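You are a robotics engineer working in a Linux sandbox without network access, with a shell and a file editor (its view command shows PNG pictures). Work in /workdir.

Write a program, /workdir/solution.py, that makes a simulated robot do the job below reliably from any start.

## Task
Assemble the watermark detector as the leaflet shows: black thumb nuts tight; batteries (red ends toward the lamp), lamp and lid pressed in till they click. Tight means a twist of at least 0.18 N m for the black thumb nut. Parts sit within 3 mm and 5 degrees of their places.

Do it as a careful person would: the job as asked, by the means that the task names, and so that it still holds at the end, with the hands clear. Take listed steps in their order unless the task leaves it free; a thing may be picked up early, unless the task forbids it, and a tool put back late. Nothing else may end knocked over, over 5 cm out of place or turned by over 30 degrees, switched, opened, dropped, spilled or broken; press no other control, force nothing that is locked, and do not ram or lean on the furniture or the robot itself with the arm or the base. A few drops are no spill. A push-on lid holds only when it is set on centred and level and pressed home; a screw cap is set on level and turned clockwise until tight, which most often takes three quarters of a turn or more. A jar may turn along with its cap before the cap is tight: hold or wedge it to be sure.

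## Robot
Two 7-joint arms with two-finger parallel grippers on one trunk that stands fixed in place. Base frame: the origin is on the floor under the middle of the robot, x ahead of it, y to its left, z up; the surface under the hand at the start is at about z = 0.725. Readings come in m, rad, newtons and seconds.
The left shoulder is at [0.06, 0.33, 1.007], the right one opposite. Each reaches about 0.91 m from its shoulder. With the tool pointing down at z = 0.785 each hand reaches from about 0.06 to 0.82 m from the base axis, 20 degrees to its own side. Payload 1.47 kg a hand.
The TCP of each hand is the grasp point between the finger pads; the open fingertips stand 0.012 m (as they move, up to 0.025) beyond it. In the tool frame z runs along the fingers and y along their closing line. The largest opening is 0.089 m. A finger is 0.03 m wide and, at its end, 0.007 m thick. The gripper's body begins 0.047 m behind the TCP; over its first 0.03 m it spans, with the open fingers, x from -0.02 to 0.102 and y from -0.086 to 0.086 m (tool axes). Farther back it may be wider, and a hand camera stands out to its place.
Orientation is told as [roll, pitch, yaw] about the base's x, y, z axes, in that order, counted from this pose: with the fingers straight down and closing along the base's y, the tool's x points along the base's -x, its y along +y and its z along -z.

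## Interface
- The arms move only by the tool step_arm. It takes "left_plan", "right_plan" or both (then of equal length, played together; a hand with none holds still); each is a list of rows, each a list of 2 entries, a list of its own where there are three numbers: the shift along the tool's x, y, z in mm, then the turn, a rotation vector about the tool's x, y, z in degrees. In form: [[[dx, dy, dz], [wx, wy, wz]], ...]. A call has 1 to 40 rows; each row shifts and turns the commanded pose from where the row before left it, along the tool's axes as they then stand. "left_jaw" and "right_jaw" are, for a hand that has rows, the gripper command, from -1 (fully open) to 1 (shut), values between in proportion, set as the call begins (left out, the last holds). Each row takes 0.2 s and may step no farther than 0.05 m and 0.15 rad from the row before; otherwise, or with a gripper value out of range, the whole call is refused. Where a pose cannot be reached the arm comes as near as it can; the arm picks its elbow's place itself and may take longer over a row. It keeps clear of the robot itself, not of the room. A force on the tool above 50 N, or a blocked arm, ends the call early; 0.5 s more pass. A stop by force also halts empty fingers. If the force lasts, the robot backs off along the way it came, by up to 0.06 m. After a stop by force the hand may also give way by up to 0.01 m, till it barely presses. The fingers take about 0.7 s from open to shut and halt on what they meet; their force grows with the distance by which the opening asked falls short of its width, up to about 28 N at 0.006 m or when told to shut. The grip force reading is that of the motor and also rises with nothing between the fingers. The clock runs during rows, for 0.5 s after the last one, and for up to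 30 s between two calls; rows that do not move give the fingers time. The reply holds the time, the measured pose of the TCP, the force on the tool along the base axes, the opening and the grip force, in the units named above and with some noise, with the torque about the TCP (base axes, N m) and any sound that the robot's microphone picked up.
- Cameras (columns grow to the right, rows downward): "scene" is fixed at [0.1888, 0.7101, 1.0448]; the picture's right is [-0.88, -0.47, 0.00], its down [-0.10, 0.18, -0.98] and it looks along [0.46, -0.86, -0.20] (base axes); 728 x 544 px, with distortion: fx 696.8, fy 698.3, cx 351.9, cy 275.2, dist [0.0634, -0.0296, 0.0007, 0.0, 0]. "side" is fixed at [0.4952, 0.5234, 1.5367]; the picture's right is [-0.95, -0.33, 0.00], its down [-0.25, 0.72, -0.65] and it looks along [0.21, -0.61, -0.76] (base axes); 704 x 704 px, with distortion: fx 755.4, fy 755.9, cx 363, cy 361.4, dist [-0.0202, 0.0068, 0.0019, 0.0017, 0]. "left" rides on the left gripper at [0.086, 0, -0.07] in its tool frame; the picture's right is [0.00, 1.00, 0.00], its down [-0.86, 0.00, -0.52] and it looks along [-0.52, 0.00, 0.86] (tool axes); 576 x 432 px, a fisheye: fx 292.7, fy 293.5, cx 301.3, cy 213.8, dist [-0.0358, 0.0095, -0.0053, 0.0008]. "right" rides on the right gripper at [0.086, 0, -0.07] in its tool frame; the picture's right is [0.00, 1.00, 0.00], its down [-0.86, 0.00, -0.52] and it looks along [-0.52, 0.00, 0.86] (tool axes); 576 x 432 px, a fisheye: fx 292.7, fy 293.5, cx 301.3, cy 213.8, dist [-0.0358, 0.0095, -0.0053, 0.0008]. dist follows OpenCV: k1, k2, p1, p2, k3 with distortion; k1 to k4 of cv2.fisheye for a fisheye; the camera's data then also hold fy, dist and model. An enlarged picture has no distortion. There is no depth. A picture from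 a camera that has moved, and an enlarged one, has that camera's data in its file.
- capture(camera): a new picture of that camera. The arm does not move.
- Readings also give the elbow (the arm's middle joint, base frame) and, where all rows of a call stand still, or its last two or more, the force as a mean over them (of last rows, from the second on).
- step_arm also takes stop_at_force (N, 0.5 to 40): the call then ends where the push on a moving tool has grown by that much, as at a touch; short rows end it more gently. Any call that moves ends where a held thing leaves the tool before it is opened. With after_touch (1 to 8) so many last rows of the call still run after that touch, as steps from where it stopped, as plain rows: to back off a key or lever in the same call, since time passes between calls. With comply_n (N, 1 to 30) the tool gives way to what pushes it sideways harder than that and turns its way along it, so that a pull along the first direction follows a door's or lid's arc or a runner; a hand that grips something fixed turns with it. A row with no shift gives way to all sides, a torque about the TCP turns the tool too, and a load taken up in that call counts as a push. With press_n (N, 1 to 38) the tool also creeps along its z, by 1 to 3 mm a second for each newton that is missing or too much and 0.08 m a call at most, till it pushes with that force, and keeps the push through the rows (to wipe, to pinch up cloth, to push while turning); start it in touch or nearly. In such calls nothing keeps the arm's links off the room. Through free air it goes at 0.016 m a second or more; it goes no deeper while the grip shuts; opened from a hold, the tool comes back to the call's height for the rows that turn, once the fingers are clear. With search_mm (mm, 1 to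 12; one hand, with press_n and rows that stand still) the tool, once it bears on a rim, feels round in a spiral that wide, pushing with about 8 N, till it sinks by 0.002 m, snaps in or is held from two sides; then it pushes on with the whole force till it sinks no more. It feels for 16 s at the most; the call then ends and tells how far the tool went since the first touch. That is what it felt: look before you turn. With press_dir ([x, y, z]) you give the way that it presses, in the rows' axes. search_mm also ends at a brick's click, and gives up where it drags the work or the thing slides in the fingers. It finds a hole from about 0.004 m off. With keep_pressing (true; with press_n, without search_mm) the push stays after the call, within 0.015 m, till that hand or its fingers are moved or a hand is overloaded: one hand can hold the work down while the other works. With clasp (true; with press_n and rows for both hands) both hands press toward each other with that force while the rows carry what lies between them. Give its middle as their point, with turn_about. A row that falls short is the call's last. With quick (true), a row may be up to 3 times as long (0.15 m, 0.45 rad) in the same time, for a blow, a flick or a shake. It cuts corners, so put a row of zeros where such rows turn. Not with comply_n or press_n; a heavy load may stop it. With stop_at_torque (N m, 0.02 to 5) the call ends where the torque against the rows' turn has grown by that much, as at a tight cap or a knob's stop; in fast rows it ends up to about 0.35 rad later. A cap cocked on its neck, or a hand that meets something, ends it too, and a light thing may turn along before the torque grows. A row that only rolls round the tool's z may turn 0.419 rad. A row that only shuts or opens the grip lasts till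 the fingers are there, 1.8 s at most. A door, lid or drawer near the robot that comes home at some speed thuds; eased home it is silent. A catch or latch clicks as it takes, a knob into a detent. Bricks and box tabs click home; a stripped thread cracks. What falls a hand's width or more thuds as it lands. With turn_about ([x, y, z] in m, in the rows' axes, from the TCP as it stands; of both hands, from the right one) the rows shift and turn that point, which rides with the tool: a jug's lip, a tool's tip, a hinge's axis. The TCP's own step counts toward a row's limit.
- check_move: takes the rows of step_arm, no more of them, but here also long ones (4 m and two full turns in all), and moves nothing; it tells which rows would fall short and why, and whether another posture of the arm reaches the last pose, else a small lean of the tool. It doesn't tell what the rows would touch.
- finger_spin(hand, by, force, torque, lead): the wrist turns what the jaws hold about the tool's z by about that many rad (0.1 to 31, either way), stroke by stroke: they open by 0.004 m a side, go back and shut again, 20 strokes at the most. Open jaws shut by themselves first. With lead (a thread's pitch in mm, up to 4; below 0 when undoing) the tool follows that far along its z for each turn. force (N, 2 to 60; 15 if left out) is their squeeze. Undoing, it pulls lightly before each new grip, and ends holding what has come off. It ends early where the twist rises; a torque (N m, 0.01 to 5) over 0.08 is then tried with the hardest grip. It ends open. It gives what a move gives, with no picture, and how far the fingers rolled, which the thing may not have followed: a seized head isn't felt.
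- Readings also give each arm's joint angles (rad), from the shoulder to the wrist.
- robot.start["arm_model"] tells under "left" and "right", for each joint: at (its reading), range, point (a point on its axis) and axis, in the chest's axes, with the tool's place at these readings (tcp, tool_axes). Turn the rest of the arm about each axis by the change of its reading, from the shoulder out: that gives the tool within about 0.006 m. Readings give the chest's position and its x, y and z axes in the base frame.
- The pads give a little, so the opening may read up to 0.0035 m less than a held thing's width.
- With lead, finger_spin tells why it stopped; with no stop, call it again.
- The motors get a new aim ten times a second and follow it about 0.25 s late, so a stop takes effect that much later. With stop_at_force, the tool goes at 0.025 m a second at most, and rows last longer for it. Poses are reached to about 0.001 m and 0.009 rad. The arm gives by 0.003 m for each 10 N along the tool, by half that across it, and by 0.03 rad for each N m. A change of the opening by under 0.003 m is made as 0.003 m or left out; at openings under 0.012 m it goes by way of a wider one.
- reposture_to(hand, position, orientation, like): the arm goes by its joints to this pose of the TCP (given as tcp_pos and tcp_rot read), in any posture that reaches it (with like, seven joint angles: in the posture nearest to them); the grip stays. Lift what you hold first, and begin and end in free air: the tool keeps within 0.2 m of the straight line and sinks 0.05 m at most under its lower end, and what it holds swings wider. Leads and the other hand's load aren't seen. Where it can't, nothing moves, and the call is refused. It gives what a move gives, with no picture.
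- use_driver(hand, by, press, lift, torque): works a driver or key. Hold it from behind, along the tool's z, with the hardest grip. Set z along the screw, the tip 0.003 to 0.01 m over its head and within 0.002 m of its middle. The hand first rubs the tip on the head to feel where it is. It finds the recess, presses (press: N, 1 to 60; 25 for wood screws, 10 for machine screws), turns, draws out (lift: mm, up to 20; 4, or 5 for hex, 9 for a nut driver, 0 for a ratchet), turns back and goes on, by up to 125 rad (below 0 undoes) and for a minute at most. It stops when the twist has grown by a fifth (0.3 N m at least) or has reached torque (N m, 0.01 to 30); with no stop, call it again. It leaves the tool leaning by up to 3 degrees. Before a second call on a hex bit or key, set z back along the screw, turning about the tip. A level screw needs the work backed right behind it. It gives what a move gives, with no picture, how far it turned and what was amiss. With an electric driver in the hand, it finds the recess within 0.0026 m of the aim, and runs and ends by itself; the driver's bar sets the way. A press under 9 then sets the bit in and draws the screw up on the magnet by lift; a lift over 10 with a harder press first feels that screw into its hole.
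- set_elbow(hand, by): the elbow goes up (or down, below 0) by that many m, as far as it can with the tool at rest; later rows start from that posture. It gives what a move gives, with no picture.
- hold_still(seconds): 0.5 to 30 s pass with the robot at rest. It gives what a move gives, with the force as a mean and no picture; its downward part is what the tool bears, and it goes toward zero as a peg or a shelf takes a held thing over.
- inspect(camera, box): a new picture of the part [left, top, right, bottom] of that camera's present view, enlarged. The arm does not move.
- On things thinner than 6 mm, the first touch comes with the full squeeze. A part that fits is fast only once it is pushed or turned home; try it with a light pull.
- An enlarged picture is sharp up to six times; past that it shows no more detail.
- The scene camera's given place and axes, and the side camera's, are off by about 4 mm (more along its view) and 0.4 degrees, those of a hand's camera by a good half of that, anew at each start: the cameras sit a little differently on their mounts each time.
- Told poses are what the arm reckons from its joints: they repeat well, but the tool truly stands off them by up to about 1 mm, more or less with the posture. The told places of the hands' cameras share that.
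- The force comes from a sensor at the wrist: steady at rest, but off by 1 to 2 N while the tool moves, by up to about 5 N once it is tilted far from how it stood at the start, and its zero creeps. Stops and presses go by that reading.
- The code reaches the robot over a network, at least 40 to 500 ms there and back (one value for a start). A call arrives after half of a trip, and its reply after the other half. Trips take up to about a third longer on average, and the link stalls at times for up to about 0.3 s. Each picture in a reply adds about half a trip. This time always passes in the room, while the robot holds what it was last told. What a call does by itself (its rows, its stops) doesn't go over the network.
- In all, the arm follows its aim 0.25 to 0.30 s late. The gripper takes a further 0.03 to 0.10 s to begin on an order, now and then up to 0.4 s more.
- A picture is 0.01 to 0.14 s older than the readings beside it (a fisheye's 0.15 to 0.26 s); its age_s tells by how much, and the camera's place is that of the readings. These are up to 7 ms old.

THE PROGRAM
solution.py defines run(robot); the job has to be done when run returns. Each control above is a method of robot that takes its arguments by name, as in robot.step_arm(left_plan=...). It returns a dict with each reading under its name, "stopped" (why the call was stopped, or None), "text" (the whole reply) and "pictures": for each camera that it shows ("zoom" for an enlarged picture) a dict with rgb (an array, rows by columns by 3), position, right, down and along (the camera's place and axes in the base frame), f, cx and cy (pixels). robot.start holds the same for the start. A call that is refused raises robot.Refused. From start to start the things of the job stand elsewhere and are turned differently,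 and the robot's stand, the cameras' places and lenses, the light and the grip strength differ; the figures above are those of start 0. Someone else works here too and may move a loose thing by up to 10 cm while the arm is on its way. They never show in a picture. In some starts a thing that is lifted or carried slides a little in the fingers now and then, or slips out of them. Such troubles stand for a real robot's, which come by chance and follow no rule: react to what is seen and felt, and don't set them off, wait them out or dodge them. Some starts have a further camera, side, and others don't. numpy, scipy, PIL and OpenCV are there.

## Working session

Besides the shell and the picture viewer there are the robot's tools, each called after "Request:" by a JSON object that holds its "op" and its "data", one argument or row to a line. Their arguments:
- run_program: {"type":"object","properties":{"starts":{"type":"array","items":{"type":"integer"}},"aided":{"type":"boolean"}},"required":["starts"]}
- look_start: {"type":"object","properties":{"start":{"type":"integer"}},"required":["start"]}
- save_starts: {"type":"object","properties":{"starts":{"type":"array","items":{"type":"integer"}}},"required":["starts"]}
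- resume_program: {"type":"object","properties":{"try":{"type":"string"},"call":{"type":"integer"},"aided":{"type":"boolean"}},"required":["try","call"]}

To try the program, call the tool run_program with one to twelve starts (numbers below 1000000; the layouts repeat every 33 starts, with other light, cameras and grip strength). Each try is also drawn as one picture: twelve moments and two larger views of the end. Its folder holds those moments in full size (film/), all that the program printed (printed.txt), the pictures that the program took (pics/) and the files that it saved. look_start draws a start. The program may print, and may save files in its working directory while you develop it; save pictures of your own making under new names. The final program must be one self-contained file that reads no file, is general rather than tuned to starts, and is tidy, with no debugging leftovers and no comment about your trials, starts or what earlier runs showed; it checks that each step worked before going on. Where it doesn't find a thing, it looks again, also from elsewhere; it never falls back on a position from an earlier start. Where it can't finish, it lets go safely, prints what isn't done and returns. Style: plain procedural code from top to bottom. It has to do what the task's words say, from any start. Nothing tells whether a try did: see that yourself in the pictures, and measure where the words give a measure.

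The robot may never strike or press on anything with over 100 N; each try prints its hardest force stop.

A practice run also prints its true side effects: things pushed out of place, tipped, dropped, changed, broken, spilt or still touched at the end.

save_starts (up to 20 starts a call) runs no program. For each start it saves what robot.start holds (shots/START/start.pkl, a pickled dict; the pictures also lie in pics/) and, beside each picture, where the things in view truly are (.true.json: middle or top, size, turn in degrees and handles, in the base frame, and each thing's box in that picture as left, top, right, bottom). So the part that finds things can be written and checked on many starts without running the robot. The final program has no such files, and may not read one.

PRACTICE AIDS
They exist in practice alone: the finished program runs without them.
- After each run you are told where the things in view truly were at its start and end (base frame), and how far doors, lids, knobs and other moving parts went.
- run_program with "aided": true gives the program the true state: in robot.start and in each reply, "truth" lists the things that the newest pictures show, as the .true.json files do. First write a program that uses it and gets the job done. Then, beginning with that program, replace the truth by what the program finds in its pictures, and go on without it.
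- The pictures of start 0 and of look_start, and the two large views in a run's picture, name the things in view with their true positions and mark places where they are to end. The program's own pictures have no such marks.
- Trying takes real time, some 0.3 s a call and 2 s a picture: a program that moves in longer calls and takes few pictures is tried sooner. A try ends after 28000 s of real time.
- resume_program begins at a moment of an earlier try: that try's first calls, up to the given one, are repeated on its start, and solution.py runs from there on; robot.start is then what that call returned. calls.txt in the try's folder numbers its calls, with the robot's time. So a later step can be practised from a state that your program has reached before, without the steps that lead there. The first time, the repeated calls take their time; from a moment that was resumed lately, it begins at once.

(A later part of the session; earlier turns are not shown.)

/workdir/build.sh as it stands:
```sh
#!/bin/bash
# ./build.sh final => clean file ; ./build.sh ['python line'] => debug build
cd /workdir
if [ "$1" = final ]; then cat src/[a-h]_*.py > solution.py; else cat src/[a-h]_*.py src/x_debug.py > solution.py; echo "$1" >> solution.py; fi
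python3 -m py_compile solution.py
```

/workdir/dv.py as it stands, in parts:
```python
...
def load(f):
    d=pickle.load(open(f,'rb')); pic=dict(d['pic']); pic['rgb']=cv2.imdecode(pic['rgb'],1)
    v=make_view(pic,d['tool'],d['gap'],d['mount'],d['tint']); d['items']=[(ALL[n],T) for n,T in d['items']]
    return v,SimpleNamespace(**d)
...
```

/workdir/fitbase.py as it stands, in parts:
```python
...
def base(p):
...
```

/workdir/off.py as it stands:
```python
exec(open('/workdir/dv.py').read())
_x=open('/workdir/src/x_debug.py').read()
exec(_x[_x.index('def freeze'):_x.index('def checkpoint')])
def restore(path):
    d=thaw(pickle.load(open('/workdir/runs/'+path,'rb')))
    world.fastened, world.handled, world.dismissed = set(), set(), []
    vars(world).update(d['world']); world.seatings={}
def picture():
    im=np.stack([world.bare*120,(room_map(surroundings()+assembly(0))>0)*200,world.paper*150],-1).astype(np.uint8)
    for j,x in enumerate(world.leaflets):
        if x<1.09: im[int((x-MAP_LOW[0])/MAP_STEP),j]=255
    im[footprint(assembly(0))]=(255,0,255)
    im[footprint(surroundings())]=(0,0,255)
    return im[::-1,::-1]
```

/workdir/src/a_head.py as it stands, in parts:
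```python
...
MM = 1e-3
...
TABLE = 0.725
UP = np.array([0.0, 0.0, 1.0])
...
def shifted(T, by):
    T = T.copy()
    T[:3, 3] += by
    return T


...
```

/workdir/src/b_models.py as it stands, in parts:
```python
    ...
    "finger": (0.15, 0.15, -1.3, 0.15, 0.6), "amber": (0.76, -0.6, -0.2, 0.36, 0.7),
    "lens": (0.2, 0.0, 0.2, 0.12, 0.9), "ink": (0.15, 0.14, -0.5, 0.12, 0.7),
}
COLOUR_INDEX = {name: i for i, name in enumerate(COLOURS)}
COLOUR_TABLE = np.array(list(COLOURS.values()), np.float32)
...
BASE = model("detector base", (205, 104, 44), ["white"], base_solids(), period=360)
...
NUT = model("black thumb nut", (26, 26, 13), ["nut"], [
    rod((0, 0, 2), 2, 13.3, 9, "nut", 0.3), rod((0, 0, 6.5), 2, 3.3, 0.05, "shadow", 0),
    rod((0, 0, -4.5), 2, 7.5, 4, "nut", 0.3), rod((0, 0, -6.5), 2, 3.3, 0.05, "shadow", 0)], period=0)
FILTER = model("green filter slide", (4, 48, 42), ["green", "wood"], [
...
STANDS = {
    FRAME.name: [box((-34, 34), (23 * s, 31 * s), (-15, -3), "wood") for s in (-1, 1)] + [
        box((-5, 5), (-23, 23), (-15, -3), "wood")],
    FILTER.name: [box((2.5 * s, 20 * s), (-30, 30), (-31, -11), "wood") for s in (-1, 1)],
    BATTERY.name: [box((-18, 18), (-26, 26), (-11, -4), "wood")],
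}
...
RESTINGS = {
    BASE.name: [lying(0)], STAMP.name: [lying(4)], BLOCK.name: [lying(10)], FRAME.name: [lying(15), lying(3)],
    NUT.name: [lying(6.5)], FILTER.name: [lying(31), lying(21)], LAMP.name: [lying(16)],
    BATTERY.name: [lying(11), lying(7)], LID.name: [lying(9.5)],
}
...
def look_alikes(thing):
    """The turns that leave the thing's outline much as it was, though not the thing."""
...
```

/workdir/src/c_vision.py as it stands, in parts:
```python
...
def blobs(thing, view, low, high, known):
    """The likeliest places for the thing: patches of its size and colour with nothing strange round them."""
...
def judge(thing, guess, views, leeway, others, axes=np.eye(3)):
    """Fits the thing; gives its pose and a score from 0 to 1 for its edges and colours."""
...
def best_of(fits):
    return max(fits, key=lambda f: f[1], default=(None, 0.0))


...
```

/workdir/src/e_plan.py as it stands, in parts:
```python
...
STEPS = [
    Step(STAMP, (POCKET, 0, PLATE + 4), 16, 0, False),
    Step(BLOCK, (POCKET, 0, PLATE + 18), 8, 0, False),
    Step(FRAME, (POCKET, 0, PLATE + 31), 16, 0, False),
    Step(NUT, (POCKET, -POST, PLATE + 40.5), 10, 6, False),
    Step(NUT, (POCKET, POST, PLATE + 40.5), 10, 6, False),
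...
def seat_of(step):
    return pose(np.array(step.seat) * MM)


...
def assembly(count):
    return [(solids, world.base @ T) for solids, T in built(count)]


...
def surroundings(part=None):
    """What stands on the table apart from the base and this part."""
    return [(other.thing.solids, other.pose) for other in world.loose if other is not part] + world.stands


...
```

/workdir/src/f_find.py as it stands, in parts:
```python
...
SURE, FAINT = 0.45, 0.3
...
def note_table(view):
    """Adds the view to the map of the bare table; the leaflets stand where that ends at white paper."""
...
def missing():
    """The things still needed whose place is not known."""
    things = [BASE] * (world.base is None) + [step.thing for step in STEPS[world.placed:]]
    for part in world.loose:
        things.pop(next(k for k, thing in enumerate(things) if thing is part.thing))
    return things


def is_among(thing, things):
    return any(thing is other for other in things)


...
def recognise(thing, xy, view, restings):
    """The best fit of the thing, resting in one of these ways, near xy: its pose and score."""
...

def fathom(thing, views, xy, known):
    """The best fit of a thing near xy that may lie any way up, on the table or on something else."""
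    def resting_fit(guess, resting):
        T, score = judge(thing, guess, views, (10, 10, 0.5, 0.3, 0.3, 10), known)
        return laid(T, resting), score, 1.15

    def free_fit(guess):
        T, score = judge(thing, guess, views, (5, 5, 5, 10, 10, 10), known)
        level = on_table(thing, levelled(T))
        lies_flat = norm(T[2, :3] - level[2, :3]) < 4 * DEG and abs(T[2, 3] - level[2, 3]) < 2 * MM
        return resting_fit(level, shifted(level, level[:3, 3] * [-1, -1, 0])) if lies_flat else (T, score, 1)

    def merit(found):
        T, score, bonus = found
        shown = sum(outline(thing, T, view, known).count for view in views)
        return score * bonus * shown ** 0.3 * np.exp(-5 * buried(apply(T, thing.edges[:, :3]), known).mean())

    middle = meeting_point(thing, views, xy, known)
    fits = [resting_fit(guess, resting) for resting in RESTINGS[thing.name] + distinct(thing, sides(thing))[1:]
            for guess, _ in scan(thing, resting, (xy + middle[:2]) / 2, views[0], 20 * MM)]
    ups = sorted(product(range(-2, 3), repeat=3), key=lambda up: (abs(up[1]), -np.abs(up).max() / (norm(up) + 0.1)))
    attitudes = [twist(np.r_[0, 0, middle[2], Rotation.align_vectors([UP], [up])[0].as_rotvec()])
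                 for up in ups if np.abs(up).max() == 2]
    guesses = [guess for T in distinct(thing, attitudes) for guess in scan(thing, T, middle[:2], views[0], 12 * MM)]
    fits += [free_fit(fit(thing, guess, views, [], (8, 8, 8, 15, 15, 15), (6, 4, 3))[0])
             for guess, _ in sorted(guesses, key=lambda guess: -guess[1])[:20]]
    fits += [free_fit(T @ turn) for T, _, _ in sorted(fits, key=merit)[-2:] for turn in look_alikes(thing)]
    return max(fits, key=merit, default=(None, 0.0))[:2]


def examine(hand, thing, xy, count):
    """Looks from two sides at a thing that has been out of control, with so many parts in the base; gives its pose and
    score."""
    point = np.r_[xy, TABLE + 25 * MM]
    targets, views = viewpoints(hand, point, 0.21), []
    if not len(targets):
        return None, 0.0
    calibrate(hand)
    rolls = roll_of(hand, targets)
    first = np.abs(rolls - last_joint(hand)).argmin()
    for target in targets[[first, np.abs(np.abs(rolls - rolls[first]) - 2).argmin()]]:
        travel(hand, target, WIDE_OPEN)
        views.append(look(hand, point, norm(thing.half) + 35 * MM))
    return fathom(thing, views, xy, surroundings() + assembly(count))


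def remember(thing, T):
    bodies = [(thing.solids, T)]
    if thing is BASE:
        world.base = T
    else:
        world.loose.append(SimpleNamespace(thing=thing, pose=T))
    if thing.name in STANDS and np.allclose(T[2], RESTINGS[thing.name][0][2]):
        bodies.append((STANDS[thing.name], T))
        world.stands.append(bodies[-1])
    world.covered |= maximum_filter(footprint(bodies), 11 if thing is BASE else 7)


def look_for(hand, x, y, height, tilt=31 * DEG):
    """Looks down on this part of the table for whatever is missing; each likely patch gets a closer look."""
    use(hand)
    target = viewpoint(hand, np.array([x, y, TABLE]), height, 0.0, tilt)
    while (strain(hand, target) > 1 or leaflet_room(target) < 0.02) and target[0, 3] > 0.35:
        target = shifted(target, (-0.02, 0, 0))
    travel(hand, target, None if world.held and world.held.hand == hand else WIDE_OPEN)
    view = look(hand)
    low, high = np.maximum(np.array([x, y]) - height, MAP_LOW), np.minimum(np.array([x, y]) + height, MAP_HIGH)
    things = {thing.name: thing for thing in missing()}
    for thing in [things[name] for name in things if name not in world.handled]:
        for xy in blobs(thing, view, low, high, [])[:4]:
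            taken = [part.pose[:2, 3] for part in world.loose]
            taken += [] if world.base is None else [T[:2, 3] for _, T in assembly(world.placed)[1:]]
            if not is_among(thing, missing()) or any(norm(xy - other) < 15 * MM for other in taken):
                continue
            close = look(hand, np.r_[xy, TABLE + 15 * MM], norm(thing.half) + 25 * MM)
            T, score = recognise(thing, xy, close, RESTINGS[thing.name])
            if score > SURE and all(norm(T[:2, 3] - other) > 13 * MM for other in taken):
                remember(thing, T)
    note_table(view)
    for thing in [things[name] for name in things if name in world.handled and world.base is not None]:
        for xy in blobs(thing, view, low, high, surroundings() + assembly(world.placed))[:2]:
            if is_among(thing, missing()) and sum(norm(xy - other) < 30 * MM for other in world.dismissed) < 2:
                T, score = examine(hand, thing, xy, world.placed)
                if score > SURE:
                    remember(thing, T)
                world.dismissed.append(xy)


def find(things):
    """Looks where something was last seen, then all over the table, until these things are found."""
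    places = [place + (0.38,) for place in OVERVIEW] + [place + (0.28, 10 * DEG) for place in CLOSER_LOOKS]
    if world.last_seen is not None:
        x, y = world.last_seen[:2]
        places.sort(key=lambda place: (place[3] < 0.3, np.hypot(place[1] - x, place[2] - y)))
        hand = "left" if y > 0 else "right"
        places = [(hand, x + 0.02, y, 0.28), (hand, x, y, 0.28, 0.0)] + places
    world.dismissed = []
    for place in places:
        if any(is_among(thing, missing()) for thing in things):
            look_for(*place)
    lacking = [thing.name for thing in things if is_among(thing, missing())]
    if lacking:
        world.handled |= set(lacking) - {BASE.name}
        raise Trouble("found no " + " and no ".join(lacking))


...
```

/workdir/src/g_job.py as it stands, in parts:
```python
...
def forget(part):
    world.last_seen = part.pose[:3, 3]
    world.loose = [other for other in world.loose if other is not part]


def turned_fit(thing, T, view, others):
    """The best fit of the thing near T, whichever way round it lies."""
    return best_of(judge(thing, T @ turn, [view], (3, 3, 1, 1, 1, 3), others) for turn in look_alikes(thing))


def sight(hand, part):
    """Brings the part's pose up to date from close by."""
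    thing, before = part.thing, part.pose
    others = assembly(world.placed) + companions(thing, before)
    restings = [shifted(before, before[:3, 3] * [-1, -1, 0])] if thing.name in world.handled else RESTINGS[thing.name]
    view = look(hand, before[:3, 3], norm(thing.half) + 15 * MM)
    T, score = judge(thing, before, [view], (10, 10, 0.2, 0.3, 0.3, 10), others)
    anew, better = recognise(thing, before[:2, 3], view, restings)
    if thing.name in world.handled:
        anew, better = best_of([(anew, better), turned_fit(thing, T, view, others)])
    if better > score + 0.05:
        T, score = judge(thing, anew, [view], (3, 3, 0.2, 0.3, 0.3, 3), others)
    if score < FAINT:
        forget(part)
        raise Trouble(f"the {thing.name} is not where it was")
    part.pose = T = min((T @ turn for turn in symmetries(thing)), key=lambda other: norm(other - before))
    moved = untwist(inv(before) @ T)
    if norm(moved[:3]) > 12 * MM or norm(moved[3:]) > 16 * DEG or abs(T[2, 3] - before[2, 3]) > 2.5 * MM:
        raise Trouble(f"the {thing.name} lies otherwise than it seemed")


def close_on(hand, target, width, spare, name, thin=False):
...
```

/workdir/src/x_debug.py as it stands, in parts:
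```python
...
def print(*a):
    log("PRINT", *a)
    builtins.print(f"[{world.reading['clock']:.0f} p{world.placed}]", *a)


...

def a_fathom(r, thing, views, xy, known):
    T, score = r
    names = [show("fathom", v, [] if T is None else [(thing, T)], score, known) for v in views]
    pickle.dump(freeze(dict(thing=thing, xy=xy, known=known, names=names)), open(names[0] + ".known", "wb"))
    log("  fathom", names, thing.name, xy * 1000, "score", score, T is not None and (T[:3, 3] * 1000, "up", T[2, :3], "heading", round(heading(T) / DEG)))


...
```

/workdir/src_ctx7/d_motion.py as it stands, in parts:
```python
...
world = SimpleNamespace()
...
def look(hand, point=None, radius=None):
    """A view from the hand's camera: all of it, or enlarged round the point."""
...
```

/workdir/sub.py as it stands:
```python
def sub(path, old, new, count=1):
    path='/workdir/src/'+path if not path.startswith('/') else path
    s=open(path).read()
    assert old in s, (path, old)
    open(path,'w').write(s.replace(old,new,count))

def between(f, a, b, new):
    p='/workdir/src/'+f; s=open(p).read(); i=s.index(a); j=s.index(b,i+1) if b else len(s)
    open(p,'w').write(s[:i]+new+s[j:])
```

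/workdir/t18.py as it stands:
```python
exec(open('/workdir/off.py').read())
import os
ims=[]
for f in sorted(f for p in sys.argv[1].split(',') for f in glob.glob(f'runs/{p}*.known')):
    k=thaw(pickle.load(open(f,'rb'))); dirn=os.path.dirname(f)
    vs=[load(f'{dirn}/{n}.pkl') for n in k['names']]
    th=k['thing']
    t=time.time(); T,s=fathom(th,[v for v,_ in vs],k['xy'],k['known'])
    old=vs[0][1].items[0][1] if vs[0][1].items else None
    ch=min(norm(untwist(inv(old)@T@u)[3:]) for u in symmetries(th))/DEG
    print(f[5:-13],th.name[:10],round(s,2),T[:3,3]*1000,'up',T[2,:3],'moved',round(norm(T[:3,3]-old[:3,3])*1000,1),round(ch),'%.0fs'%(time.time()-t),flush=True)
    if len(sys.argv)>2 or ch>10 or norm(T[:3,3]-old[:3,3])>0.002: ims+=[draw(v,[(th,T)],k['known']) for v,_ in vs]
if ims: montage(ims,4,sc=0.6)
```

```bash
cd /workdir; cp -r src src_ctx8; cat sub.py; cat > /tmp/e1.py <<'EOF'
from sub import *
sub('src/f_find.py','''def fathom(thing, views, xy, known):
    """The best fit of a thing near xy that may lie any way up, on the table or on something else."""''',
'''def fathom(thing, views, xy, known, seat):
    """The best fit of a thing near xy that may lie any way up: on the table, on something else or in its seat."""''')
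sub('src/f_find.py','''    fits += [free_fit(T @ turn) for T, _, _ in sorted(fits, key=merit)[-2:] for turn in look_alikes(thing)]
''','''    fits += [free_fit(seat)] if norm(seat[:2, 3] - xy) < 30 * MM else []
    fits += [free_fit(T @ turn) for T, _, _ in sorted(fits, key=merit)[-2:] for turn in look_alikes(thing)]
''')
sub('src/f_find.py','''    return fathom(thing, views, xy, surroundings() + assembly(count))
''','''    return fathom(thing, views, xy, surroundings() + assembly(count), next_seat(thing, count))
''')
sub('src/f_find.py','''def examine(hand, thing, xy, count):''','''def next_seat(thing, count):
    return next(world.base @ seat_of(step) for step in STEPS[count:] if step.thing is thing)


def examine(hand, thing, xy, count):''')
sub('src/f_find.py','''    if thing.name in STANDS and np.allclose(T[2], RESTINGS[thing.name][0][2]):''','''    if thing.name in STANDS and np.allclose(T[2], RESTINGS[thing.name][0][2], atol=[0.03, 0.03, 0.03, MM]):''')
between('src/f_find.py','''    things = {thing.name: thing for thing in missing()}
''','''def find(things):''','''    things = {thing.name: thing for thing in missing()}
    for thing in [things[name] for name in things if name not in world.handled]:
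        for xy in blobs(thing, view, low, high, [])[:4]:
            if is_among(thing, missing()) and not occupied(xy, 15 * MM):
                close = look(hand, np.r_[xy, TABLE + 15 * MM], norm(thing.half) + 25 * MM)
                T, score = recognise(thing, xy, close, RESTINGS[thing.name])
                if score > SURE and not occupied(T[:2, 3], 13 * MM):
                    remember(thing, T)
    note_table(view)
    for thing in [things[name] for name in things if name in world.handled and world.base is not None]:
        spots = blobs(thing, view, low, high, surroundings() + assembly(world.placed))[:2]
        for xy in [*spots, next_seat(thing, world.placed)[:2, 3]]:
            if is_among(thing, missing()) and sum(norm(xy - other) < 30 * MM for other in world.dismissed) < 2:
                T, score = examine(hand, thing, xy, world.placed)
                if score > SURE and not occupied(T[:2, 3], 10 * MM, thing):
                    remember(thing, T)
                world.dismissed.append(xy)


''')
sub('src/f_find.py','''def look_for(hand, x, y''','''def occupied(xy, within, kind=None):
    """Whether a known part, of this kind or of any, is so near."""
    parts = [(part.thing, part.pose) for part in world.loose]
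    parts += [(step.thing, world.base @ seat_of(step)) for step in STEPS[:world.placed] if world.base is not None]
    return any(norm(xy - T[:2, 3]) < within for thing, T in parts if kind is None or thing is kind)


def look_for(hand, x, y''')
sub('src/g_job.py','''abs(T[2, 3] - before[2, 3]) > 2.5 * MM:
        raise''','''abs(T[2, 3] - before[2, 3]) > 2.5 * MM:
        forget(part)
        remember(thing, T)
        raise''')
sub('src/x_debug.py','def a_fathom(r, thing, views, xy, known):','def a_fathom(r, thing, views, xy, known, seat):')
sub('src/x_debug.py','dict(thing=thing, xy=xy, known=known, names=names)','dict(thing=thing, xy=xy, known=known, names=names, seat=seat)')
sub('t18.py',"k['xy'],k['known'])","k['xy'],k['known'],k.get('seat',np.eye(4)))")
EOF
PYTHONPATH=. python3 /tmp/e1.py && ./build.sh && sed -n '/^def look_for/,/^def find(/p' src/f_find.py; cat dv.py; grep -l "thumb nut" runs/03[1-3]*/log.txt | head; grep -h "fathom.*thumb nut" runs/03[1-3]*/log.txt | cut -c1-200 | head -40
```

```text
def sub(path, old, new, count=1):
    path='/workdir/src/'+path if not path.startswith('/') else path
    s=open(path).read()
    assert old in s, (path, old)
    open(path,'w').write(s.replace(old,new,count))

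def between(f, a, b, new):
    p='/workdir/src/'+f; s=open(p).read(); i=s.index(a); j=s.index(b,i+1) if b else len(s)
    open(p,'w').write(s[:i]+new+s[j:])
import glob,pickle,json,time,sys
exec(''.join(open(f).read() for f in sorted(glob.glob('/workdir/src/[a-g]_*.py'))))
np.set_printoptions(precision=2, suppress=True, linewidth=250)
ALL={t.name:t for t in (BASE,STAMP,BLOCK,FRAME,NUT,FILTER,LAMP,BATTERY,LID)}
def load(f):
    d=pickle.load(open(f,'rb')); pic=dict(d['pic']); pic['rgb']=cv2.imdecode(pic['rgb'],1)
    v=make_view(pic,d['tool'],d['gap'],d['mount'],d['tint']); d['items']=[(ALL[n],T) for n,T in d['items']]
    return v,SimpleNamespace(**d)
def six(T): return untwist(T)*np.repeat([1000,57.3],3)
def draw(view,items,others=[],gamma=0.7):
    im=(255*(view.rgb[...,::-1]/255)**gamma).astype(np.uint8).copy()
    for th,T in items:
        seen=outline(th,T,view,[o for o in others if o[0] is not th.solids]+[view.hand])
        if seen.count<3: continue
        _,_,off,found,px=find_edges(view,seen,0.6*MM)
        for a,o,f in zip(pixels(view,seen.place),off,found): cv2.circle(im,(int(a[0]*16),int(a[1]*16)),16,(0,255,0) if f and abs(o)<max(.35*MM,.8*px) else (0,0,255),-1,cv2.LINE_AA,4)
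    return im
def montage(ims,cols,out='/tmp/m.png',sc=1):
    H=max(i.shape[0] for i in ims);W=max(i.shape[1] for i in ims)
    M=np.zeros(((len(ims)+cols-1)//cols*H,cols*W,3),np.uint8)
    for k,i in enumerate(ims): M[k//cols*H:k//cols*H+i.shape[0],k%cols*W:k%cols*W+i.shape[1]]=i
    cv2.imwrite(out,cv2.resize(M,None,fx=sc,fy=sc,interpolation=cv2.INTER_AREA))
runs/031_start69/log.txt
runs/031_start71/log.txt
runs/031_start73/log.txt
runs/031_start92/log.txt
runs/033_start102/log.txt
runs/033_start108/log.txt
runs/033_start116/log.txt
[431 #216]   fathom ['v069_fathom', 'v070_fathom'] black thumb nut [ 553.5 -173.7] score 0.7233 (array([ 552.55, -173.68,  731.5 ]), 'up', array([ 0.,  0., -1.]), 'heading', -4)
[563 #254]   fathom ['v070_fathom', 'v071_fathom'] black thumb nut [545.  45.] score 0.194 (array([557.22,  32.71, 760.99]), 'up', array([-0.9 ,  0.07,  0.43]), 'heading', -150)
[575 #258]   fathom ['v072_fathom', 'v073_fathom'] black thumb nut [345.  70.] score 0.0937 (array([329.76,  39.11, 738.  ]), 'up', array([ 0., -1., -0.]), 'heading', 174)
[590 #264]   fathom ['v075_fathom', 'v076_fathom'] black thumb nut [527.5  65. ] score 0.1743 (array([543.92,  62.01, 764.1 ]), 'up', array([ 0.87,  0.05, -0.49]), 'heading', 15)
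[600 #268]   fathom ['v077_fathom', 'v078_fathom'] black thumb nut [610.   92.5] score 0.2352 (array([623.84,  81.01, 754.71]), 'up', array([ 0.63, -0.07, -0.77]), 'heading', 147)
[614 #274]   fathom ['v080_fathom', 'v081_fathom'] black thumb nut [560.   17.5] score 0.1961 (array([548.01,  62.36, 762.7 ]), 'up', array([-0.78,  0.26,  0.57]), 'heading', 72)
[625 #278]   fathom ['v082_fathom', 'v083_fathom'] black thumb nut [332.5 190. ] score 0.0022 (array([327.37, 221.39, 731.5 ]), 'up', array([ 0.,  0., -1.]), 'heading', 0)
[653 #288]   fathom ['v085_fathom', 'v086_fathom'] black thumb nut [ 785.  -117.5] score 0.2398 (array([ 816.13, -109.1 ,  792.12]), 'up', array([-0.7 , -0.68,  0.22]), 'heading', -140)
[665 #292]   fathom ['v087_fathom', 'v088_fathom'] black thumb nut [447.5 285. ] score 0.0809 (array([430.78, 284.86, 738.95]), 'up', array([-0.01, -1.  ,  0.07]), 'heading', -151)
[686 #299]   fathom ['v090_fathom', 'v091_fathom'] black thumb nut [525.   82.5] score 0.7648 (array([534.96,  39.95, 785.56]), 'up', array([-0.3 ,  0.14, -0.94]), 'heading', -179)
[871 #380]   fathom ['v101_fathom', 'v102_fathom'] black thumb nut [558.2 -27.4] score 0.7581 (array([557.81, -28.05, 731.5 ]), 'up', array([ 0.,  0., -1.]), 'heading', 1)
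[972 #417]   fathom ['v107_fathom', 'v108_fathom'] black thumb nut [405.    26.23] score 0.7371 (array([405.72,  22.98, 738.  ]), 'up', array([0., 1., 0.]), 'heading', -169)
[1008 #429]   fathom ['v111_fathom', 'v112_fathom'] black thumb nut [405.    25.48] score 0.6936 (array([405.57,  22.84, 738.  ]), 'up', array([-0., -1., -0.]), 'heading', 12)
[1030 #438]   fathom ['v114_fathom', 'v115_fathom'] black thumb nut [405.    25.34] score 0.8124 (array([405.53,  23.27, 738.  ]), 'up', array([0., 1., 0.]), 'heading', -169)
[1061 #449]   fathom ['v118_fathom', 'v119_fathom'] black thumb nut [405.    25.77] score 0.824 (array([405.48,  23.29, 738.  ]), 'up', array([-1.,  0.,  0.]), 'heading', 137)
[1092 #460]   fathom ['v122_fathom', 'v123_fathom'] black thumb nut [405.    25.79] score 0.8626 (array([405.41,  23.22, 738.  ]), 'up', array([0., 1., 0.]), 'heading', -169)
[1153 #479]   fathom ['v125_fathom', 'v126_fathom'] black thumb nut [412.5   -0.16] score 0.8748 (array([411.69,  -0.99, 731.5 ]), 'up', array([ 0., -0.,  1.]), 'heading', -114)
[437 #240]   fathom ['v070_fathom', 'v071_fathom'] black thumb nut [ 670.8 -306.6] score 0.737 (array([ 670.18, -304.74,  731.5 ]), 'up', array([-0.,  0.,  1.]), 'heading', 30)
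[529 #283]   fathom ['v079_fathom', 'v080_fathom'] black thumb nut [ 673.35 -304.64] score 0.6363 (array([ 670.44, -304.64,  731.5 ]), 'up', array([0., 0., 1.]), 'heading', 6)
[619 #318]   fathom ['v084_fathom', 'v085_fathom'] black thumb nut [ 656.74 -304.33] score 0.7629 (array([ 655.36, -304.31,  731.5 ]), 'up', array([-0.,  0.,  1.]), 'heading', 31)
[662 #337]   fathom ['v088_fathom', 'v089_fathom'] black thumb nut [ 566.9 -222.2] score 0.5393 (array([ 567.24, -223.42,  738.  ]), 'up', array([ 0., -1.,  0.]), 'heading', -41)
[2845 #902]   fathom ['v369_fathom', 'v370_fathom'] black thumb nut [ 472.5 -294.5] score 0.7805 (array([ 469.99, -294.46,  731.5 ]), 'up', array([0., 0., 1.]), 'heading', 59)
[2959 #954]   fathom ['v377_fathom', 'v378_fathom'] black thumb nut [524.9  77.6] score 0.8536 (array([524.21,  77.89, 731.5 ]), 'up', array([-0., -0.,  1.]), 'heading', -121)Traceback (most recent call last):
  File "/tmp/e1.py", line 2, in <module>
    sub('src/f_find.py','''def fathom(thing, views, xy, known):
    ~~~^^^^^^^^^^^^^^^^^^^^^^^^^^^^^^^^^^^^^^^^^^^^^^^^^^^^^^^^
        """The best fit of a thing near xy that may lie any way up, on the table or on something else."""''',
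        ^^^^^^^^^^^^^^^^^^^^^^^^^^^^^^^^^^^^^^^^^^^^^^^^^^^^^^^^^^^^^^^^^^^^^^^^^^^^^^^^^^^^^^^^^^^^^^^^^^^^^
    '''def fathom(thing, views, xy, known, seat):
    ^^^^^^^^^^^^^^^^^^^^^^^^^^^^^^^^^^^^^^^^^^^^^
        """The best fit of a thing near xy that may lie any way up: on the table, on something else or in its seat."""''')
        ^^^^^^^^^^^^^^^^^^^^^^^^^^^^^^^^^^^^^^^^^^^^^^^^^^^^^^^^^^^^^^^^^^^^^^^^^^^^^^^^^^^^^^^^^^^^^^^^^^^^^^^^^^^^^^^^^^
  File "/workdir/sub.py", line 3, in sub
    s=open(path).read()
      ~~~~^^^^^^
FileNotFoundError: [Errno 2] No such file or directory: '/workdir/src/src/f_find.py'
```

```bash
cd /workdir; sed -i "s#'src/#'#g" /tmp/e1.py; PYTHONPATH=. python3 /tmp/e1.py && ./build.sh && sed -n '/^def occupied/,/^def find(/p' src/f_find.py; grep "fathom.*thumb nut" runs/033*/log.txt | sed 's/array//g; s/  */ /g' | cut -c1-200 | head -40
```

```text
runs/033_start102/log.txt:[563 #254] fathom ['v070_fathom', 'v071_fathom'] black thumb nut [545. 45.] score 0.194 (([557.22, 32.71, 760.99]), 'up', ([-0.9 , 0.07, 0.43]), 'heading', -150)
runs/033_start102/log.txt:[575 #258] fathom ['v072_fathom', 'v073_fathom'] black thumb nut [345. 70.] score 0.0937 (([329.76, 39.11, 738. ]), 'up', ([ 0., -1., -0.]), 'heading', 174)
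runs/033_start102/log.txt:[590 #264] fathom ['v075_fathom', 'v076_fathom'] black thumb nut [527.5 65. ] score 0.1743 (([543.92, 62.01, 764.1 ]), 'up', ([ 0.87, 0.05, -0.49]), 'heading', 15)
runs/033_start102/log.txt:[600 #268] fathom ['v077_fathom', 'v078_fathom'] black thumb nut [610. 92.5] score 0.2352 (([623.84, 81.01, 754.71]), 'up', ([ 0.63, -0.07, -0.77]), 'heading', 147)
runs/033_start102/log.txt:[614 #274] fathom ['v080_fathom', 'v081_fathom'] black thumb nut [560. 17.5] score 0.1961 (([548.01, 62.36, 762.7 ]), 'up', ([-0.78, 0.26, 0.57]), 'heading', 72)
runs/033_start102/log.txt:[625 #278] fathom ['v082_fathom', 'v083_fathom'] black thumb nut [332.5 190. ] score 0.0022 (([327.37, 221.39, 731.5 ]), 'up', ([ 0., 0., -1.]), 'heading', 0)
runs/033_start102/log.txt:[653 #288] fathom ['v085_fathom', 'v086_fathom'] black thumb nut [ 785. -117.5] score 0.2398 (([ 816.13, -109.1 , 792.12]), 'up', ([-0.7 , -0.68, 0.22]), 'heading', -140)
runs/033_start102/log.txt:[665 #292] fathom ['v087_fathom', 'v088_fathom'] black thumb nut [447.5 285. ] score 0.0809 (([430.78, 284.86, 738.95]), 'up', ([-0.01, -1. , 0.07]), 'heading', -151)
runs/033_start102/log.txt:[686 #299] fathom ['v090_fathom', 'v091_fathom'] black thumb nut [525. 82.5] score 0.7648 (([534.96, 39.95, 785.56]), 'up', ([-0.3 , 0.14, -0.94]), 'heading', -179)
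runs/033_start102/log.txt:[871 #380] fathom ['v101_fathom', 'v102_fathom'] black thumb nut [558.2 -27.4] score 0.7581 (([557.81, -28.05, 731.5 ]), 'up', ([ 0., 0., -1.]), 'heading', 1)
runs/033_start102/log.txt:[972 #417] fathom ['v107_fathom', 'v108_fathom'] black thumb nut [405. 26.23] score 0.7371 (([405.72, 22.98, 738. ]), 'up', ([0., 1., 0.]), 'heading', -169)
runs/033_start102/log.txt:[1008 #429] fathom ['v111_fathom', 'v112_fathom'] black thumb nut [405. 25.48] score 0.6936 (([405.57, 22.84, 738. ]), 'up', ([-0., -1., -0.]), 'heading', 12)
runs/033_start102/log.txt:[1030 #438] fathom ['v114_fathom', 'v115_fathom'] black thumb nut [405. 25.34] score 0.8124 (([405.53, 23.27, 738. ]), 'up', ([0., 1., 0.]), 'heading', -169)
runs/033_start102/log.txt:[1061 #449] fathom ['v118_fathom', 'v119_fathom'] black thumb nut [405. 25.77] score 0.824 (([405.48, 23.29, 738. ]), 'up', ([-1., 0., 0.]), 'heading', 137)
runs/033_start102/log.txt:[1092 #460] fathom ['v122_fathom', 'v123_fathom'] black thumb nut [405. 25.79] score 0.8626 (([405.41, 23.22, 738. ]), 'up', ([0., 1., 0.]), 'heading', -169)
runs/033_start102/log.txt:[1153 #479] fathom ['v125_fathom', 'v126_fathom'] black thumb nut [412.5 -0.16] score 0.8748 (([411.69, -0.99, 731.5 ]), 'up', ([ 0., -0., 1.]), 'heading', -114)
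runs/033_start108/log.txt:[437 #240] fathom ['v070_fathom', 'v071_fathom'] black thumb nut [ 670.8 -306.6] score 0.737 (([ 670.18, -304.74, 731.5 ]), 'up', ([-0., 0., 1.]), 'heading', 30)
runs/033_start108/log.txt:[529 #283] fathom ['v079_fathom', 'v080_fathom'] black thumb nut [ 673.35 -304.64] score 0.6363 (([ 670.44, -304.64, 731.5 ]), 'up', ([0., 0., 1.]), 'heading', 6)
runs/033_start108/log.txt:[619 #318] fathom ['v084_fathom', 'v085_fathom'] black thumb nut [ 656.74 -304.33] score 0.7629 (([ 655.36, -304.31, 731.5 ]), 'up', ([-0., 0., 1.]), 'heading', 31)
runs/033_start108/log.txt:[662 #337] fathom ['v088_fathom', 'v089_fathom'] black thumb nut [ 566.9 -222.2] score 0.5393 (([ 567.24, -223.42, 738. ]), 'up', ([ 0., -1., 0.]), 'heading', -41)
runs/033_start116/log.txt:[2845 #902] fathom ['v369_fathom', 'v370_fathom'] black thumb nut [ 472.5 -294.5] score 0.7805 (([ 469.99, -294.46, 731.5 ]), 'up', ([0., 0., 1.]), 'heading', 59)
runs/033_start116/log.txt:[2959 #954] fathom ['v377_fathom', 'v378_fathom'] black thumb nut [524.9 77.6] score 0.8536 (([524.21, 77.89, 731.5 ]), 'up', ([-0., -0., 1.]), 'heading', -121)Traceback (most recent call last):
  File "/tmp/e1.py", line 55, in <module>
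    sub('t18.py',"k['xy'],k['known'])","k['xy'],k['known'],k.get('seat',np.eye(4)))")
    ~~~^^^^^^^^^^^^^^^^^^^^^^^^^^^^^^^^^^^^^^^^^^^^^^^^^^^^^^^^^^^^^^^^^^^^^^^^^^^^^^
  File "/workdir/sub.py", line 3, in sub
    s=open(path).read()
      ~~~~^^^^^^
FileNotFoundError: [Errno 2] No such file or directory: '/workdir/src/t18.py'
```

```bash
cd /workdir; sed -i "s/k\['xy'\],k\['known'\])/k['xy'],k['known'],k.get('seat',np.eye(4)))/" t18.py; ./build.sh; cat > t20.py <<'EOF'
exec(open('/workdir/off.py').read())
# nut colour trial on saved views
fs=[f for r in sys.argv[1].split(',') for f in sorted(glob.glob(f'runs/{r}*/v*_*.pkl')) if any(k in f for k in ('_sight','_rec','_fathom','_seat'))]
i=COLOUR_INDEX['nut']; old=COLOUR_TABLE[i].copy()
for f in fs:
    d=pickle.load(open(f,'rb'))
    if not d['items'] or d['items'][0][0]!=NUT.name: continue
    v,d=load(f); th,T=d.items[0]
    others=[] if d.base is None else [(BASE.solids,d.base)]
    r=[]
    for c in (old,(0.13,0.11,-0.85,0.1,0.6),(0.12,0.1,-0.9,0.11,0.7)):
        COLOUR_TABLE[i]=c
        r.append(judge(th,T,[v],(1,1,1,1,1,1),others)[1])
    print(f[5:],'up',T[2,:3],np.array(r))
EOF
python3 t20.py 033_start102,033_start108,030 | awk '{print}' | head -120
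```

```text
033_start102/v010_rec.pkl up [0. 0. 1.] [0.72 0.8  0.83]
033_start102/v011_rec.pkl up [0. 0. 1.] [0.06 0.11 0.11]
033_start102/v012_rec.pkl up [ 0. -0.  1.] [0.1  0.07 0.07]
033_start102/v018_rec.pkl up [-0.  0.  1.] [0.06 0.1  0.12]
033_start102/v019_rec.pkl up [-0.  0.  1.] [0.01 0.02 0.03]
033_start102/v020_rec.pkl up [-0.  0.  1.] [0.03 0.06 0.07]
033_start102/v021_rec.pkl up [-0. -0.  1.] [0.01 0.02 0.03]
033_start102/v024_rec.pkl up [0. 0. 1.] [0.83 0.94 0.96]
033_start102/v068_sight.pkl up [-0. -0.  1.] [0.87 0.92 0.92]
033_start102/v070_fathom.pkl up [-0.9   0.07  0.43] [0.14 0.21 0.22]
033_start102/v071_fathom.pkl up [-0.9   0.07  0.43] [0.19 0.23 0.23]
033_start102/v072_fathom.pkl up [ 0. -1. -0.] [0.2  0.19 0.21]
033_start102/v073_fathom.pkl up [ 0. -1. -0.] [0.   0.01 0.01]
033_start102/v075_fathom.pkl up [ 0.87  0.05 -0.49] [0.2  0.24 0.22]
033_start102/v076_fathom.pkl up [ 0.87  0.05 -0.49] [0.14 0.18 0.2 ]
033_start102/v077_fathom.pkl up [ 0.63 -0.07 -0.77] [0.21 0.3  0.33]
033_start102/v078_fathom.pkl up [ 0.63 -0.07 -0.77] [0.28 0.34 0.37]
033_start102/v080_fathom.pkl up [-0.78  0.26  0.57] [0.21 0.25 0.22]
033_start102/v081_fathom.pkl up [-0.78  0.26  0.57] [0.16 0.18 0.18]
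033_start102/v082_fathom.pkl up [ 0.  0. -1.] [0. 0. 0.]
033_start102/v083_fathom.pkl up [ 0.  0. -1.] [0.   0.01 0.01]
033_start102/v085_fathom.pkl up [-0.7  -0.68  0.22] [0.11 0.1  0.11]
033_start102/v086_fathom.pkl up [-0.7  -0.68  0.22] [0.3  0.31 0.31]
033_start102/v087_fathom.pkl up [-0.01 -1.    0.07] [0.11 0.17 0.16]
033_start102/v088_fathom.pkl up [-0.01 -1.    0.07] [0.05 0.1  0.13]
033_start102/v090_fathom.pkl up [-0.3   0.14 -0.94] [0.55 0.69 0.74]
033_start102/v091_fathom.pkl up [-0.3   0.14 -0.94] [0.82 0.84 0.84]
033_start102/v092_sight.pkl up [ 0.3  -0.14 -0.94] [0.6  0.59 0.61]
033_start102/v093_sight.pkl up [0. 0. 1.] [0.9  0.97 0.97]
033_start102/v097_sight.pkl up [ 0. -0. -1.] [0.81 0.84 0.85]
033_start102/v098_sight.pkl up [ 0.  1. -0.] [0.88 0.92 0.92]
033_start102/v099_sight.pkl up [ 0. -0.  1.] [0.93 0.95 0.95]
033_start102/v101_fathom.pkl up [ 0.  0. -1.] [0.67 0.83 0.85]
033_start102/v102_fathom.pkl up [ 0.  0. -1.] [0.8  0.98 0.98]
033_start102/v103_sight.pkl up [ 0.  0. -1.] [0.9  0.93 0.94]
033_start102/v104_sight.pkl up [-0.  0. -1.] [0.98 1.   1.  ]
033_start102/v105_sight.pkl up [-1. -0. -0.] [0.15 0.36 0.57]
033_start102/v107_fathom.pkl up [0. 1. 0.] [0.94 1.   1.  ]
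033_start102/v108_fathom.pkl up [0. 1. 0.] [0.74 0.81 0.81]
033_start102/v109_sight.pkl up [ 0.  1. -0.] [0.15 0.36 0.58]
033_start102/v111_fathom.pkl up [-0. -1. -0.] [0.96 1.   1.  ]
033_start102/v112_fathom.pkl up [-0. -1. -0.] [0.7  0.85 0.86]
033_start102/v114_fathom.pkl up [0. 1. 0.] [0.96 1.   1.  ]
033_start102/v115_fathom.pkl up [0. 1. 0.] [0.81 0.98 0.98]
033_start102/v116_sight.pkl up [ 0. -1. -0.] [0.15 0.35 0.57]
033_start102/v118_fathom.pkl up [-1.  0.  0.] [0.96 0.98 0.98]
033_start102/v119_fathom.pkl up [-1.  0.  0.] [0.75 0.9  0.91]
033_start102/v120_sight.pkl up [-1.  0. -0.] [0.14 0.36 0.58]
033_start102/v122_fathom.pkl up [0. 1. 0.] [0.96 1.   1.  ]
033_start102/v123_fathom.pkl up [0. 1. 0.] [0.82 0.93 0.93]
033_start102/v125_fathom.pkl up [ 0. -0.  1.] [0.81 0.93 0.94]
033_start102/v126_fathom.pkl up [ 0. -0.  1.] [0.96 1.   1.  ]
033_start102/v127_sight.pkl up [ 0. -0.  1.] [0.9  0.95 0.95]
033_start108/v012_rec.pkl up [-0.  0.  1.] [0.62 0.75 0.83]
033_start108/v024_rec.pkl up [-0.  0.  1.] [0.14 0.1  0.11]
033_start108/v025_rec.pkl up [-0. -0.  1.] [0.11 0.11 0.11]
033_start108/v031_rec.pkl up [ 0. -0.  1.] [0.53 0.64 0.66]
033_start108/v068_sight.pkl up [ 0. -0.  1.] [0.93 0.95 0.95]
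033_start108/v070_fathom.pkl up [-0.  0.  1.] [0.69 0.72 0.73]
033_start108/v071_fathom.pkl up [-0.  0.  1.] [0.81 0.85 0.85]
033_start108/v072_sight.pkl up [-0. -0.  1.] [0.95 0.97 0.97]
033_start108/v076_sight.pkl up [ 0. -0.  1.] [0.8  0.82 0.83]
033_start108/v077_sight.pkl up [ 0. -0.  1.] [0.66 0.79 0.79]
033_start108/v079_fathom.pkl up [0. 0. 1.] [0.81 0.92 0.94]
033_start108/v080_fathom.pkl up [0. 0. 1.] [0.71 0.81 0.82]
033_start108/v081_sight.pkl up [-0. -0.  1.] [0.91 0.88 0.87]
033_start108/v082_sight.pkl up [-0. -0.  1.] [0.91 0.85 0.85]
033_start108/v084_fathom.pkl up [-0.  0.  1.] [0.94 1.   1.  ]
033_start108/v085_fathom.pkl up [-0.  0.  1.] [0.87 0.98 0.98]
033_start108/v086_sight.pkl up [-0.  0.  1.] [0.81 0.98 1.  ]
033_start108/v088_fathom.pkl up [ 0. -1.  0.] [0.52 0.95 0.98]
033_start108/v089_fathom.pkl up [ 0. -1.  0.] [0.9  0.98 0.98]
033_start108/v090_sight.pkl up [-0. -1.  0.] [0.4  0.92 1.  ]
033_start108/v091_sight.pkl up [ 0. -1. -0.] [0.92 0.93 0.94]
033_start108/v092_sight.pkl up [0. 0. 1.] [0.72 0.88 0.9 ]
030_start67/v013_rec.pkl up [-0. -0.  1.] [0.03 0.05 0.06]
030_start67/v014_rec.pkl up [-0.  0.  1.] [0.06 0.11 0.16]
030_start67/v015_rec.pkl up [0. 0. 1.] [0.05 0.05 0.07]
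030_start67/v016_rec.pkl up [0. 0. 1.] [0.04 0.07 0.09]
030_start67/v032_rec.pkl up [0. 0. 1.] [0.59 0.74 0.79]
030_start67/v033_rec.pkl up [ 0. -0.  1.] [0.16 0.16 0.16]
030_start67/v034_rec.pkl up [0. 0. 1.] [0.13 0.13 0.13]
030_start67/v035_rec.pkl up [-0.  0.  1.] [0.05 0.05 0.03]
030_start67/v040_rec.pkl up [-0.  0.  1.] [0.74 0.9  0.9 ]
030_start67/v065_sight.pkl up [ 0. -0.  1.] [0.97 1.   1.  ]
030_start67/v066_sight.pkl up [-0.  0.  1.] [0.79 0.93 0.94]
030_start67/v070_seat.pkl up [-0.02 -0.    1.  ] [0.83 0.98 0.99]
030_start67/v071_seat.pkl up [-0.01 -0.01  1.  ] [0.7  0.83 0.85]
030_start82/v008_rec.pkl up [-0. -0.  1.] [0.06 0.06 0.06]
030_start82/v009_rec.pkl up [0. 0. 1.] [0.09 0.09 0.09]
030_start82/v010_rec.pkl up [-0. -0.  1.] [0.02 0.06 0.07]
030_start82/v011_rec.pkl up [0. 0. 1.] [0. 0. 0.]
030_start82/v021_rec.pkl up [-0.  0.  1.] [0.01 0.02 0.03]
030_start82/v022_rec.pkl up [-0. -0.  1.] [0.08 0.14 0.13]
030_start82/v023_rec.pkl up [ 0. -0.  1.] [0.1  0.06 0.07]
030_start82/v024_rec.pkl up [ 0. -0.  1.] [0.03 0.03 0.03]
030_start82/v027_rec.pkl up [-0. -0.  1.] [0.91 0.99 1.  ]
030_start82/v028_rec.pkl up [-0. -0.  1.] [0.87 0.97 0.98]
030_start82/v050_sight.pkl up [0. 0. 1.] [0.78 0.93 0.93]
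030_start82/v059_seat.pkl up [-0.02 -0.    1.  ] [0.78 0.94 0.94]
030_start82/v060_seat.pkl up [ 0.01 -0.01  1.  ] [0.75 0.82 0.83]
030_start82/v061_sight.pkl up [-0.  0.  1.] [0.72 0.85 0.87]
030_start82/v065_seat.pkl up [-0.02  0.01  1.  ] [0.79 0.94 0.96]
030_start82/v066_seat.pkl up [0.01 0.   1.  ] [0.71 0.75 0.75]
```

```bash
cd /workdir; cat > /tmp/e2.py <<'EOF'
from sub import *
sub('b_models.py','''"lens": (0.2, 0.0, 0.2, 0.12, 0.9), "ink": (0.15, 0.14, -0.5, 0.12, 0.7),
''','''"lens": (0.2, 0.0, 0.2, 0.12, 0.9), "ink": (0.15, 0.14, -0.5, 0.12, 0.7), "knurl": (0.12, 0.1, -0.9, 0.11, 0.7),
''')
sub('b_models.py','''13.3, 9, "nut", 0.3)''','''13.3, 9, "knurl", 0.3)''')
sub('b_models.py','''7.5, 4, "nut", 0.3)''','''7.5, 4, "knurl", 0.3)''')
EOF
PYTHONPATH=. python3 /tmp/e2.py; ./build.sh; cat > t21.py <<'EOF'
exec(open('/workdir/off.py').read())
# seat_height look-alike false alarms, and false presence of the next part, on saved seat views of normal runs
for f in [f for r in sys.argv[1].split(',') for f in sorted(glob.glob(f'runs/{r}*/v*_seat.pkl'))]:
    v,d=load(f)
    if not d.items or d.base is None: continue
    th,T=d.items[0]; world.base=d.base
    n=min((k for k,s in enumerate(STEPS) if s.thing is th), key=lambda k: norm((d.base@seat_of(STEPS[k]))[:3,3]-T[:3,3]))
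    step=STEPS[n]; seat=d.base@seat_of(step)
    def trial(n):
        step=STEPS[n]; seat=d.base@seat_of(step)
        T,s=best_of(judge(step.thing, shifted(seat, UP*dz*MM),[v],(0.3,0.3,3,2,2,1),assembly(n)) for dz in np.arange(0,step.rest+3.1,3))
        return T,s
    T,s=trial(n); a=turned_fit(th,T,v,assembly(n))[1]
    o=f'{f[5:]} {th.name[:8]} {s:.2f} alike {a:.2f} {"ALARM" if s<=max(SURE,0.8*a) else ""}'
    if n<9 and d.placed<=n+1:
        T2,s2=trial(n+1)
        T3,s3=judge(STEPS[n+1].thing,d.base@seat_of(STEPS[n+1]),[v],(5,5,5,10,10,10),assembly(n+1))
        o+=f' next {s2:.2f} {s3:.2f} {"GHOST" if max(s2,s3)>0.35 else ""}'
    print(o,flush=True)
EOF
python3 t21.py 030,026 > /tmp/t21.txt; grep -c . /tmp/t21.txt; grep -E "ALARM|GHOST" /tmp/t21.txt; awk '{print $2}' /tmp/t21.txt | sort | uniq -c; awk '{for(i=1;i<=NF;i++) if($i=="alike"){s=$(i-1);a=$(i+1)}; k=$2; if(!(k in m)||s<m[k])m[k]=s; r=a/(s+0.001); if(r>q[k])q[k]=r} END{for(k in m)print k,"min score",m[k],"max ratio",q[k]}' /tmp/t21.txt
```

```text
153
030_start67/v050_seat.pkl stamp pl 0.95 alike 0.93  next 0.40 0.52 GHOST
030_start82/v036_seat.pkl stamp pl 0.95 alike 0.95  next 0.49 0.58 GHOST
026_start0/v036_seat.pkl stamp pl 0.95 alike 0.95  next 0.41 0.56 GHOST
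026_start10/v024_seat.pkl stamp pl 0.93 alike 0.93  next 0.40 0.47 GHOST
026_start11/v043_seat.pkl stamp pl 0.86 alike 0.86  next 0.38 0.58 GHOST
026_start11/v071_seat.pkl green fi 0.14 alike 0.15 ALARM next 0.09 0.14 
026_start11/v079_seat.pkl green fi 0.54 alike 0.72 ALARM next 0.10 0.11 
026_start13/v035_seat.pkl stamp pl 0.81 alike 0.79  next 0.49 0.51 GHOST
026_start14/v033_seat.pkl stamp pl 0.97 alike 0.97  next 0.43 0.57 GHOST
026_start2/v025_seat.pkl stamp pl 0.75 alike 0.78  next 0.50 0.64 GHOST
026_start24/v029_seat.pkl stamp pl 0.83 alike 0.87  next 0.42 0.53 GHOST
026_start4/v027_seat.pkl stamp pl 0.97 alike 0.95  next 0.47 0.63 GHOST
026_start5/v027_seat.pkl stamp pl 0.88 alike 0.88  next 0.49 0.43 GHOST
026_start6/v021_seat.pkl stamp pl 0.86 alike 0.85  next 0.45 0.62 GHOST
026_start7/v027_seat.pkl stamp pl 0.94 alike 0.94  next 0.48 0.57 GHOST
026_start8/v036_seat.pkl stamp pl 0.90 alike 0.90  next 0.45 0.53 GHOST
     24 battery
     54 black
     14 blue
     14 clear
     13 green
      8 grey
     12 orange
     14 stamp
battery min score 0.82 max ratio 1.06548
orange min score 0.76 max ratio 1.07275
grey min score 0.68 max ratio 1.03448
clear min score 0.92 max ratio 0.999001
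black min score 0.81 max ratio 1.02157
green min score 0.14 max ratio 1.33087
blue min score 0.90 max ratio 0.814332
stamp min score 0.75 max ratio 1.04693
```

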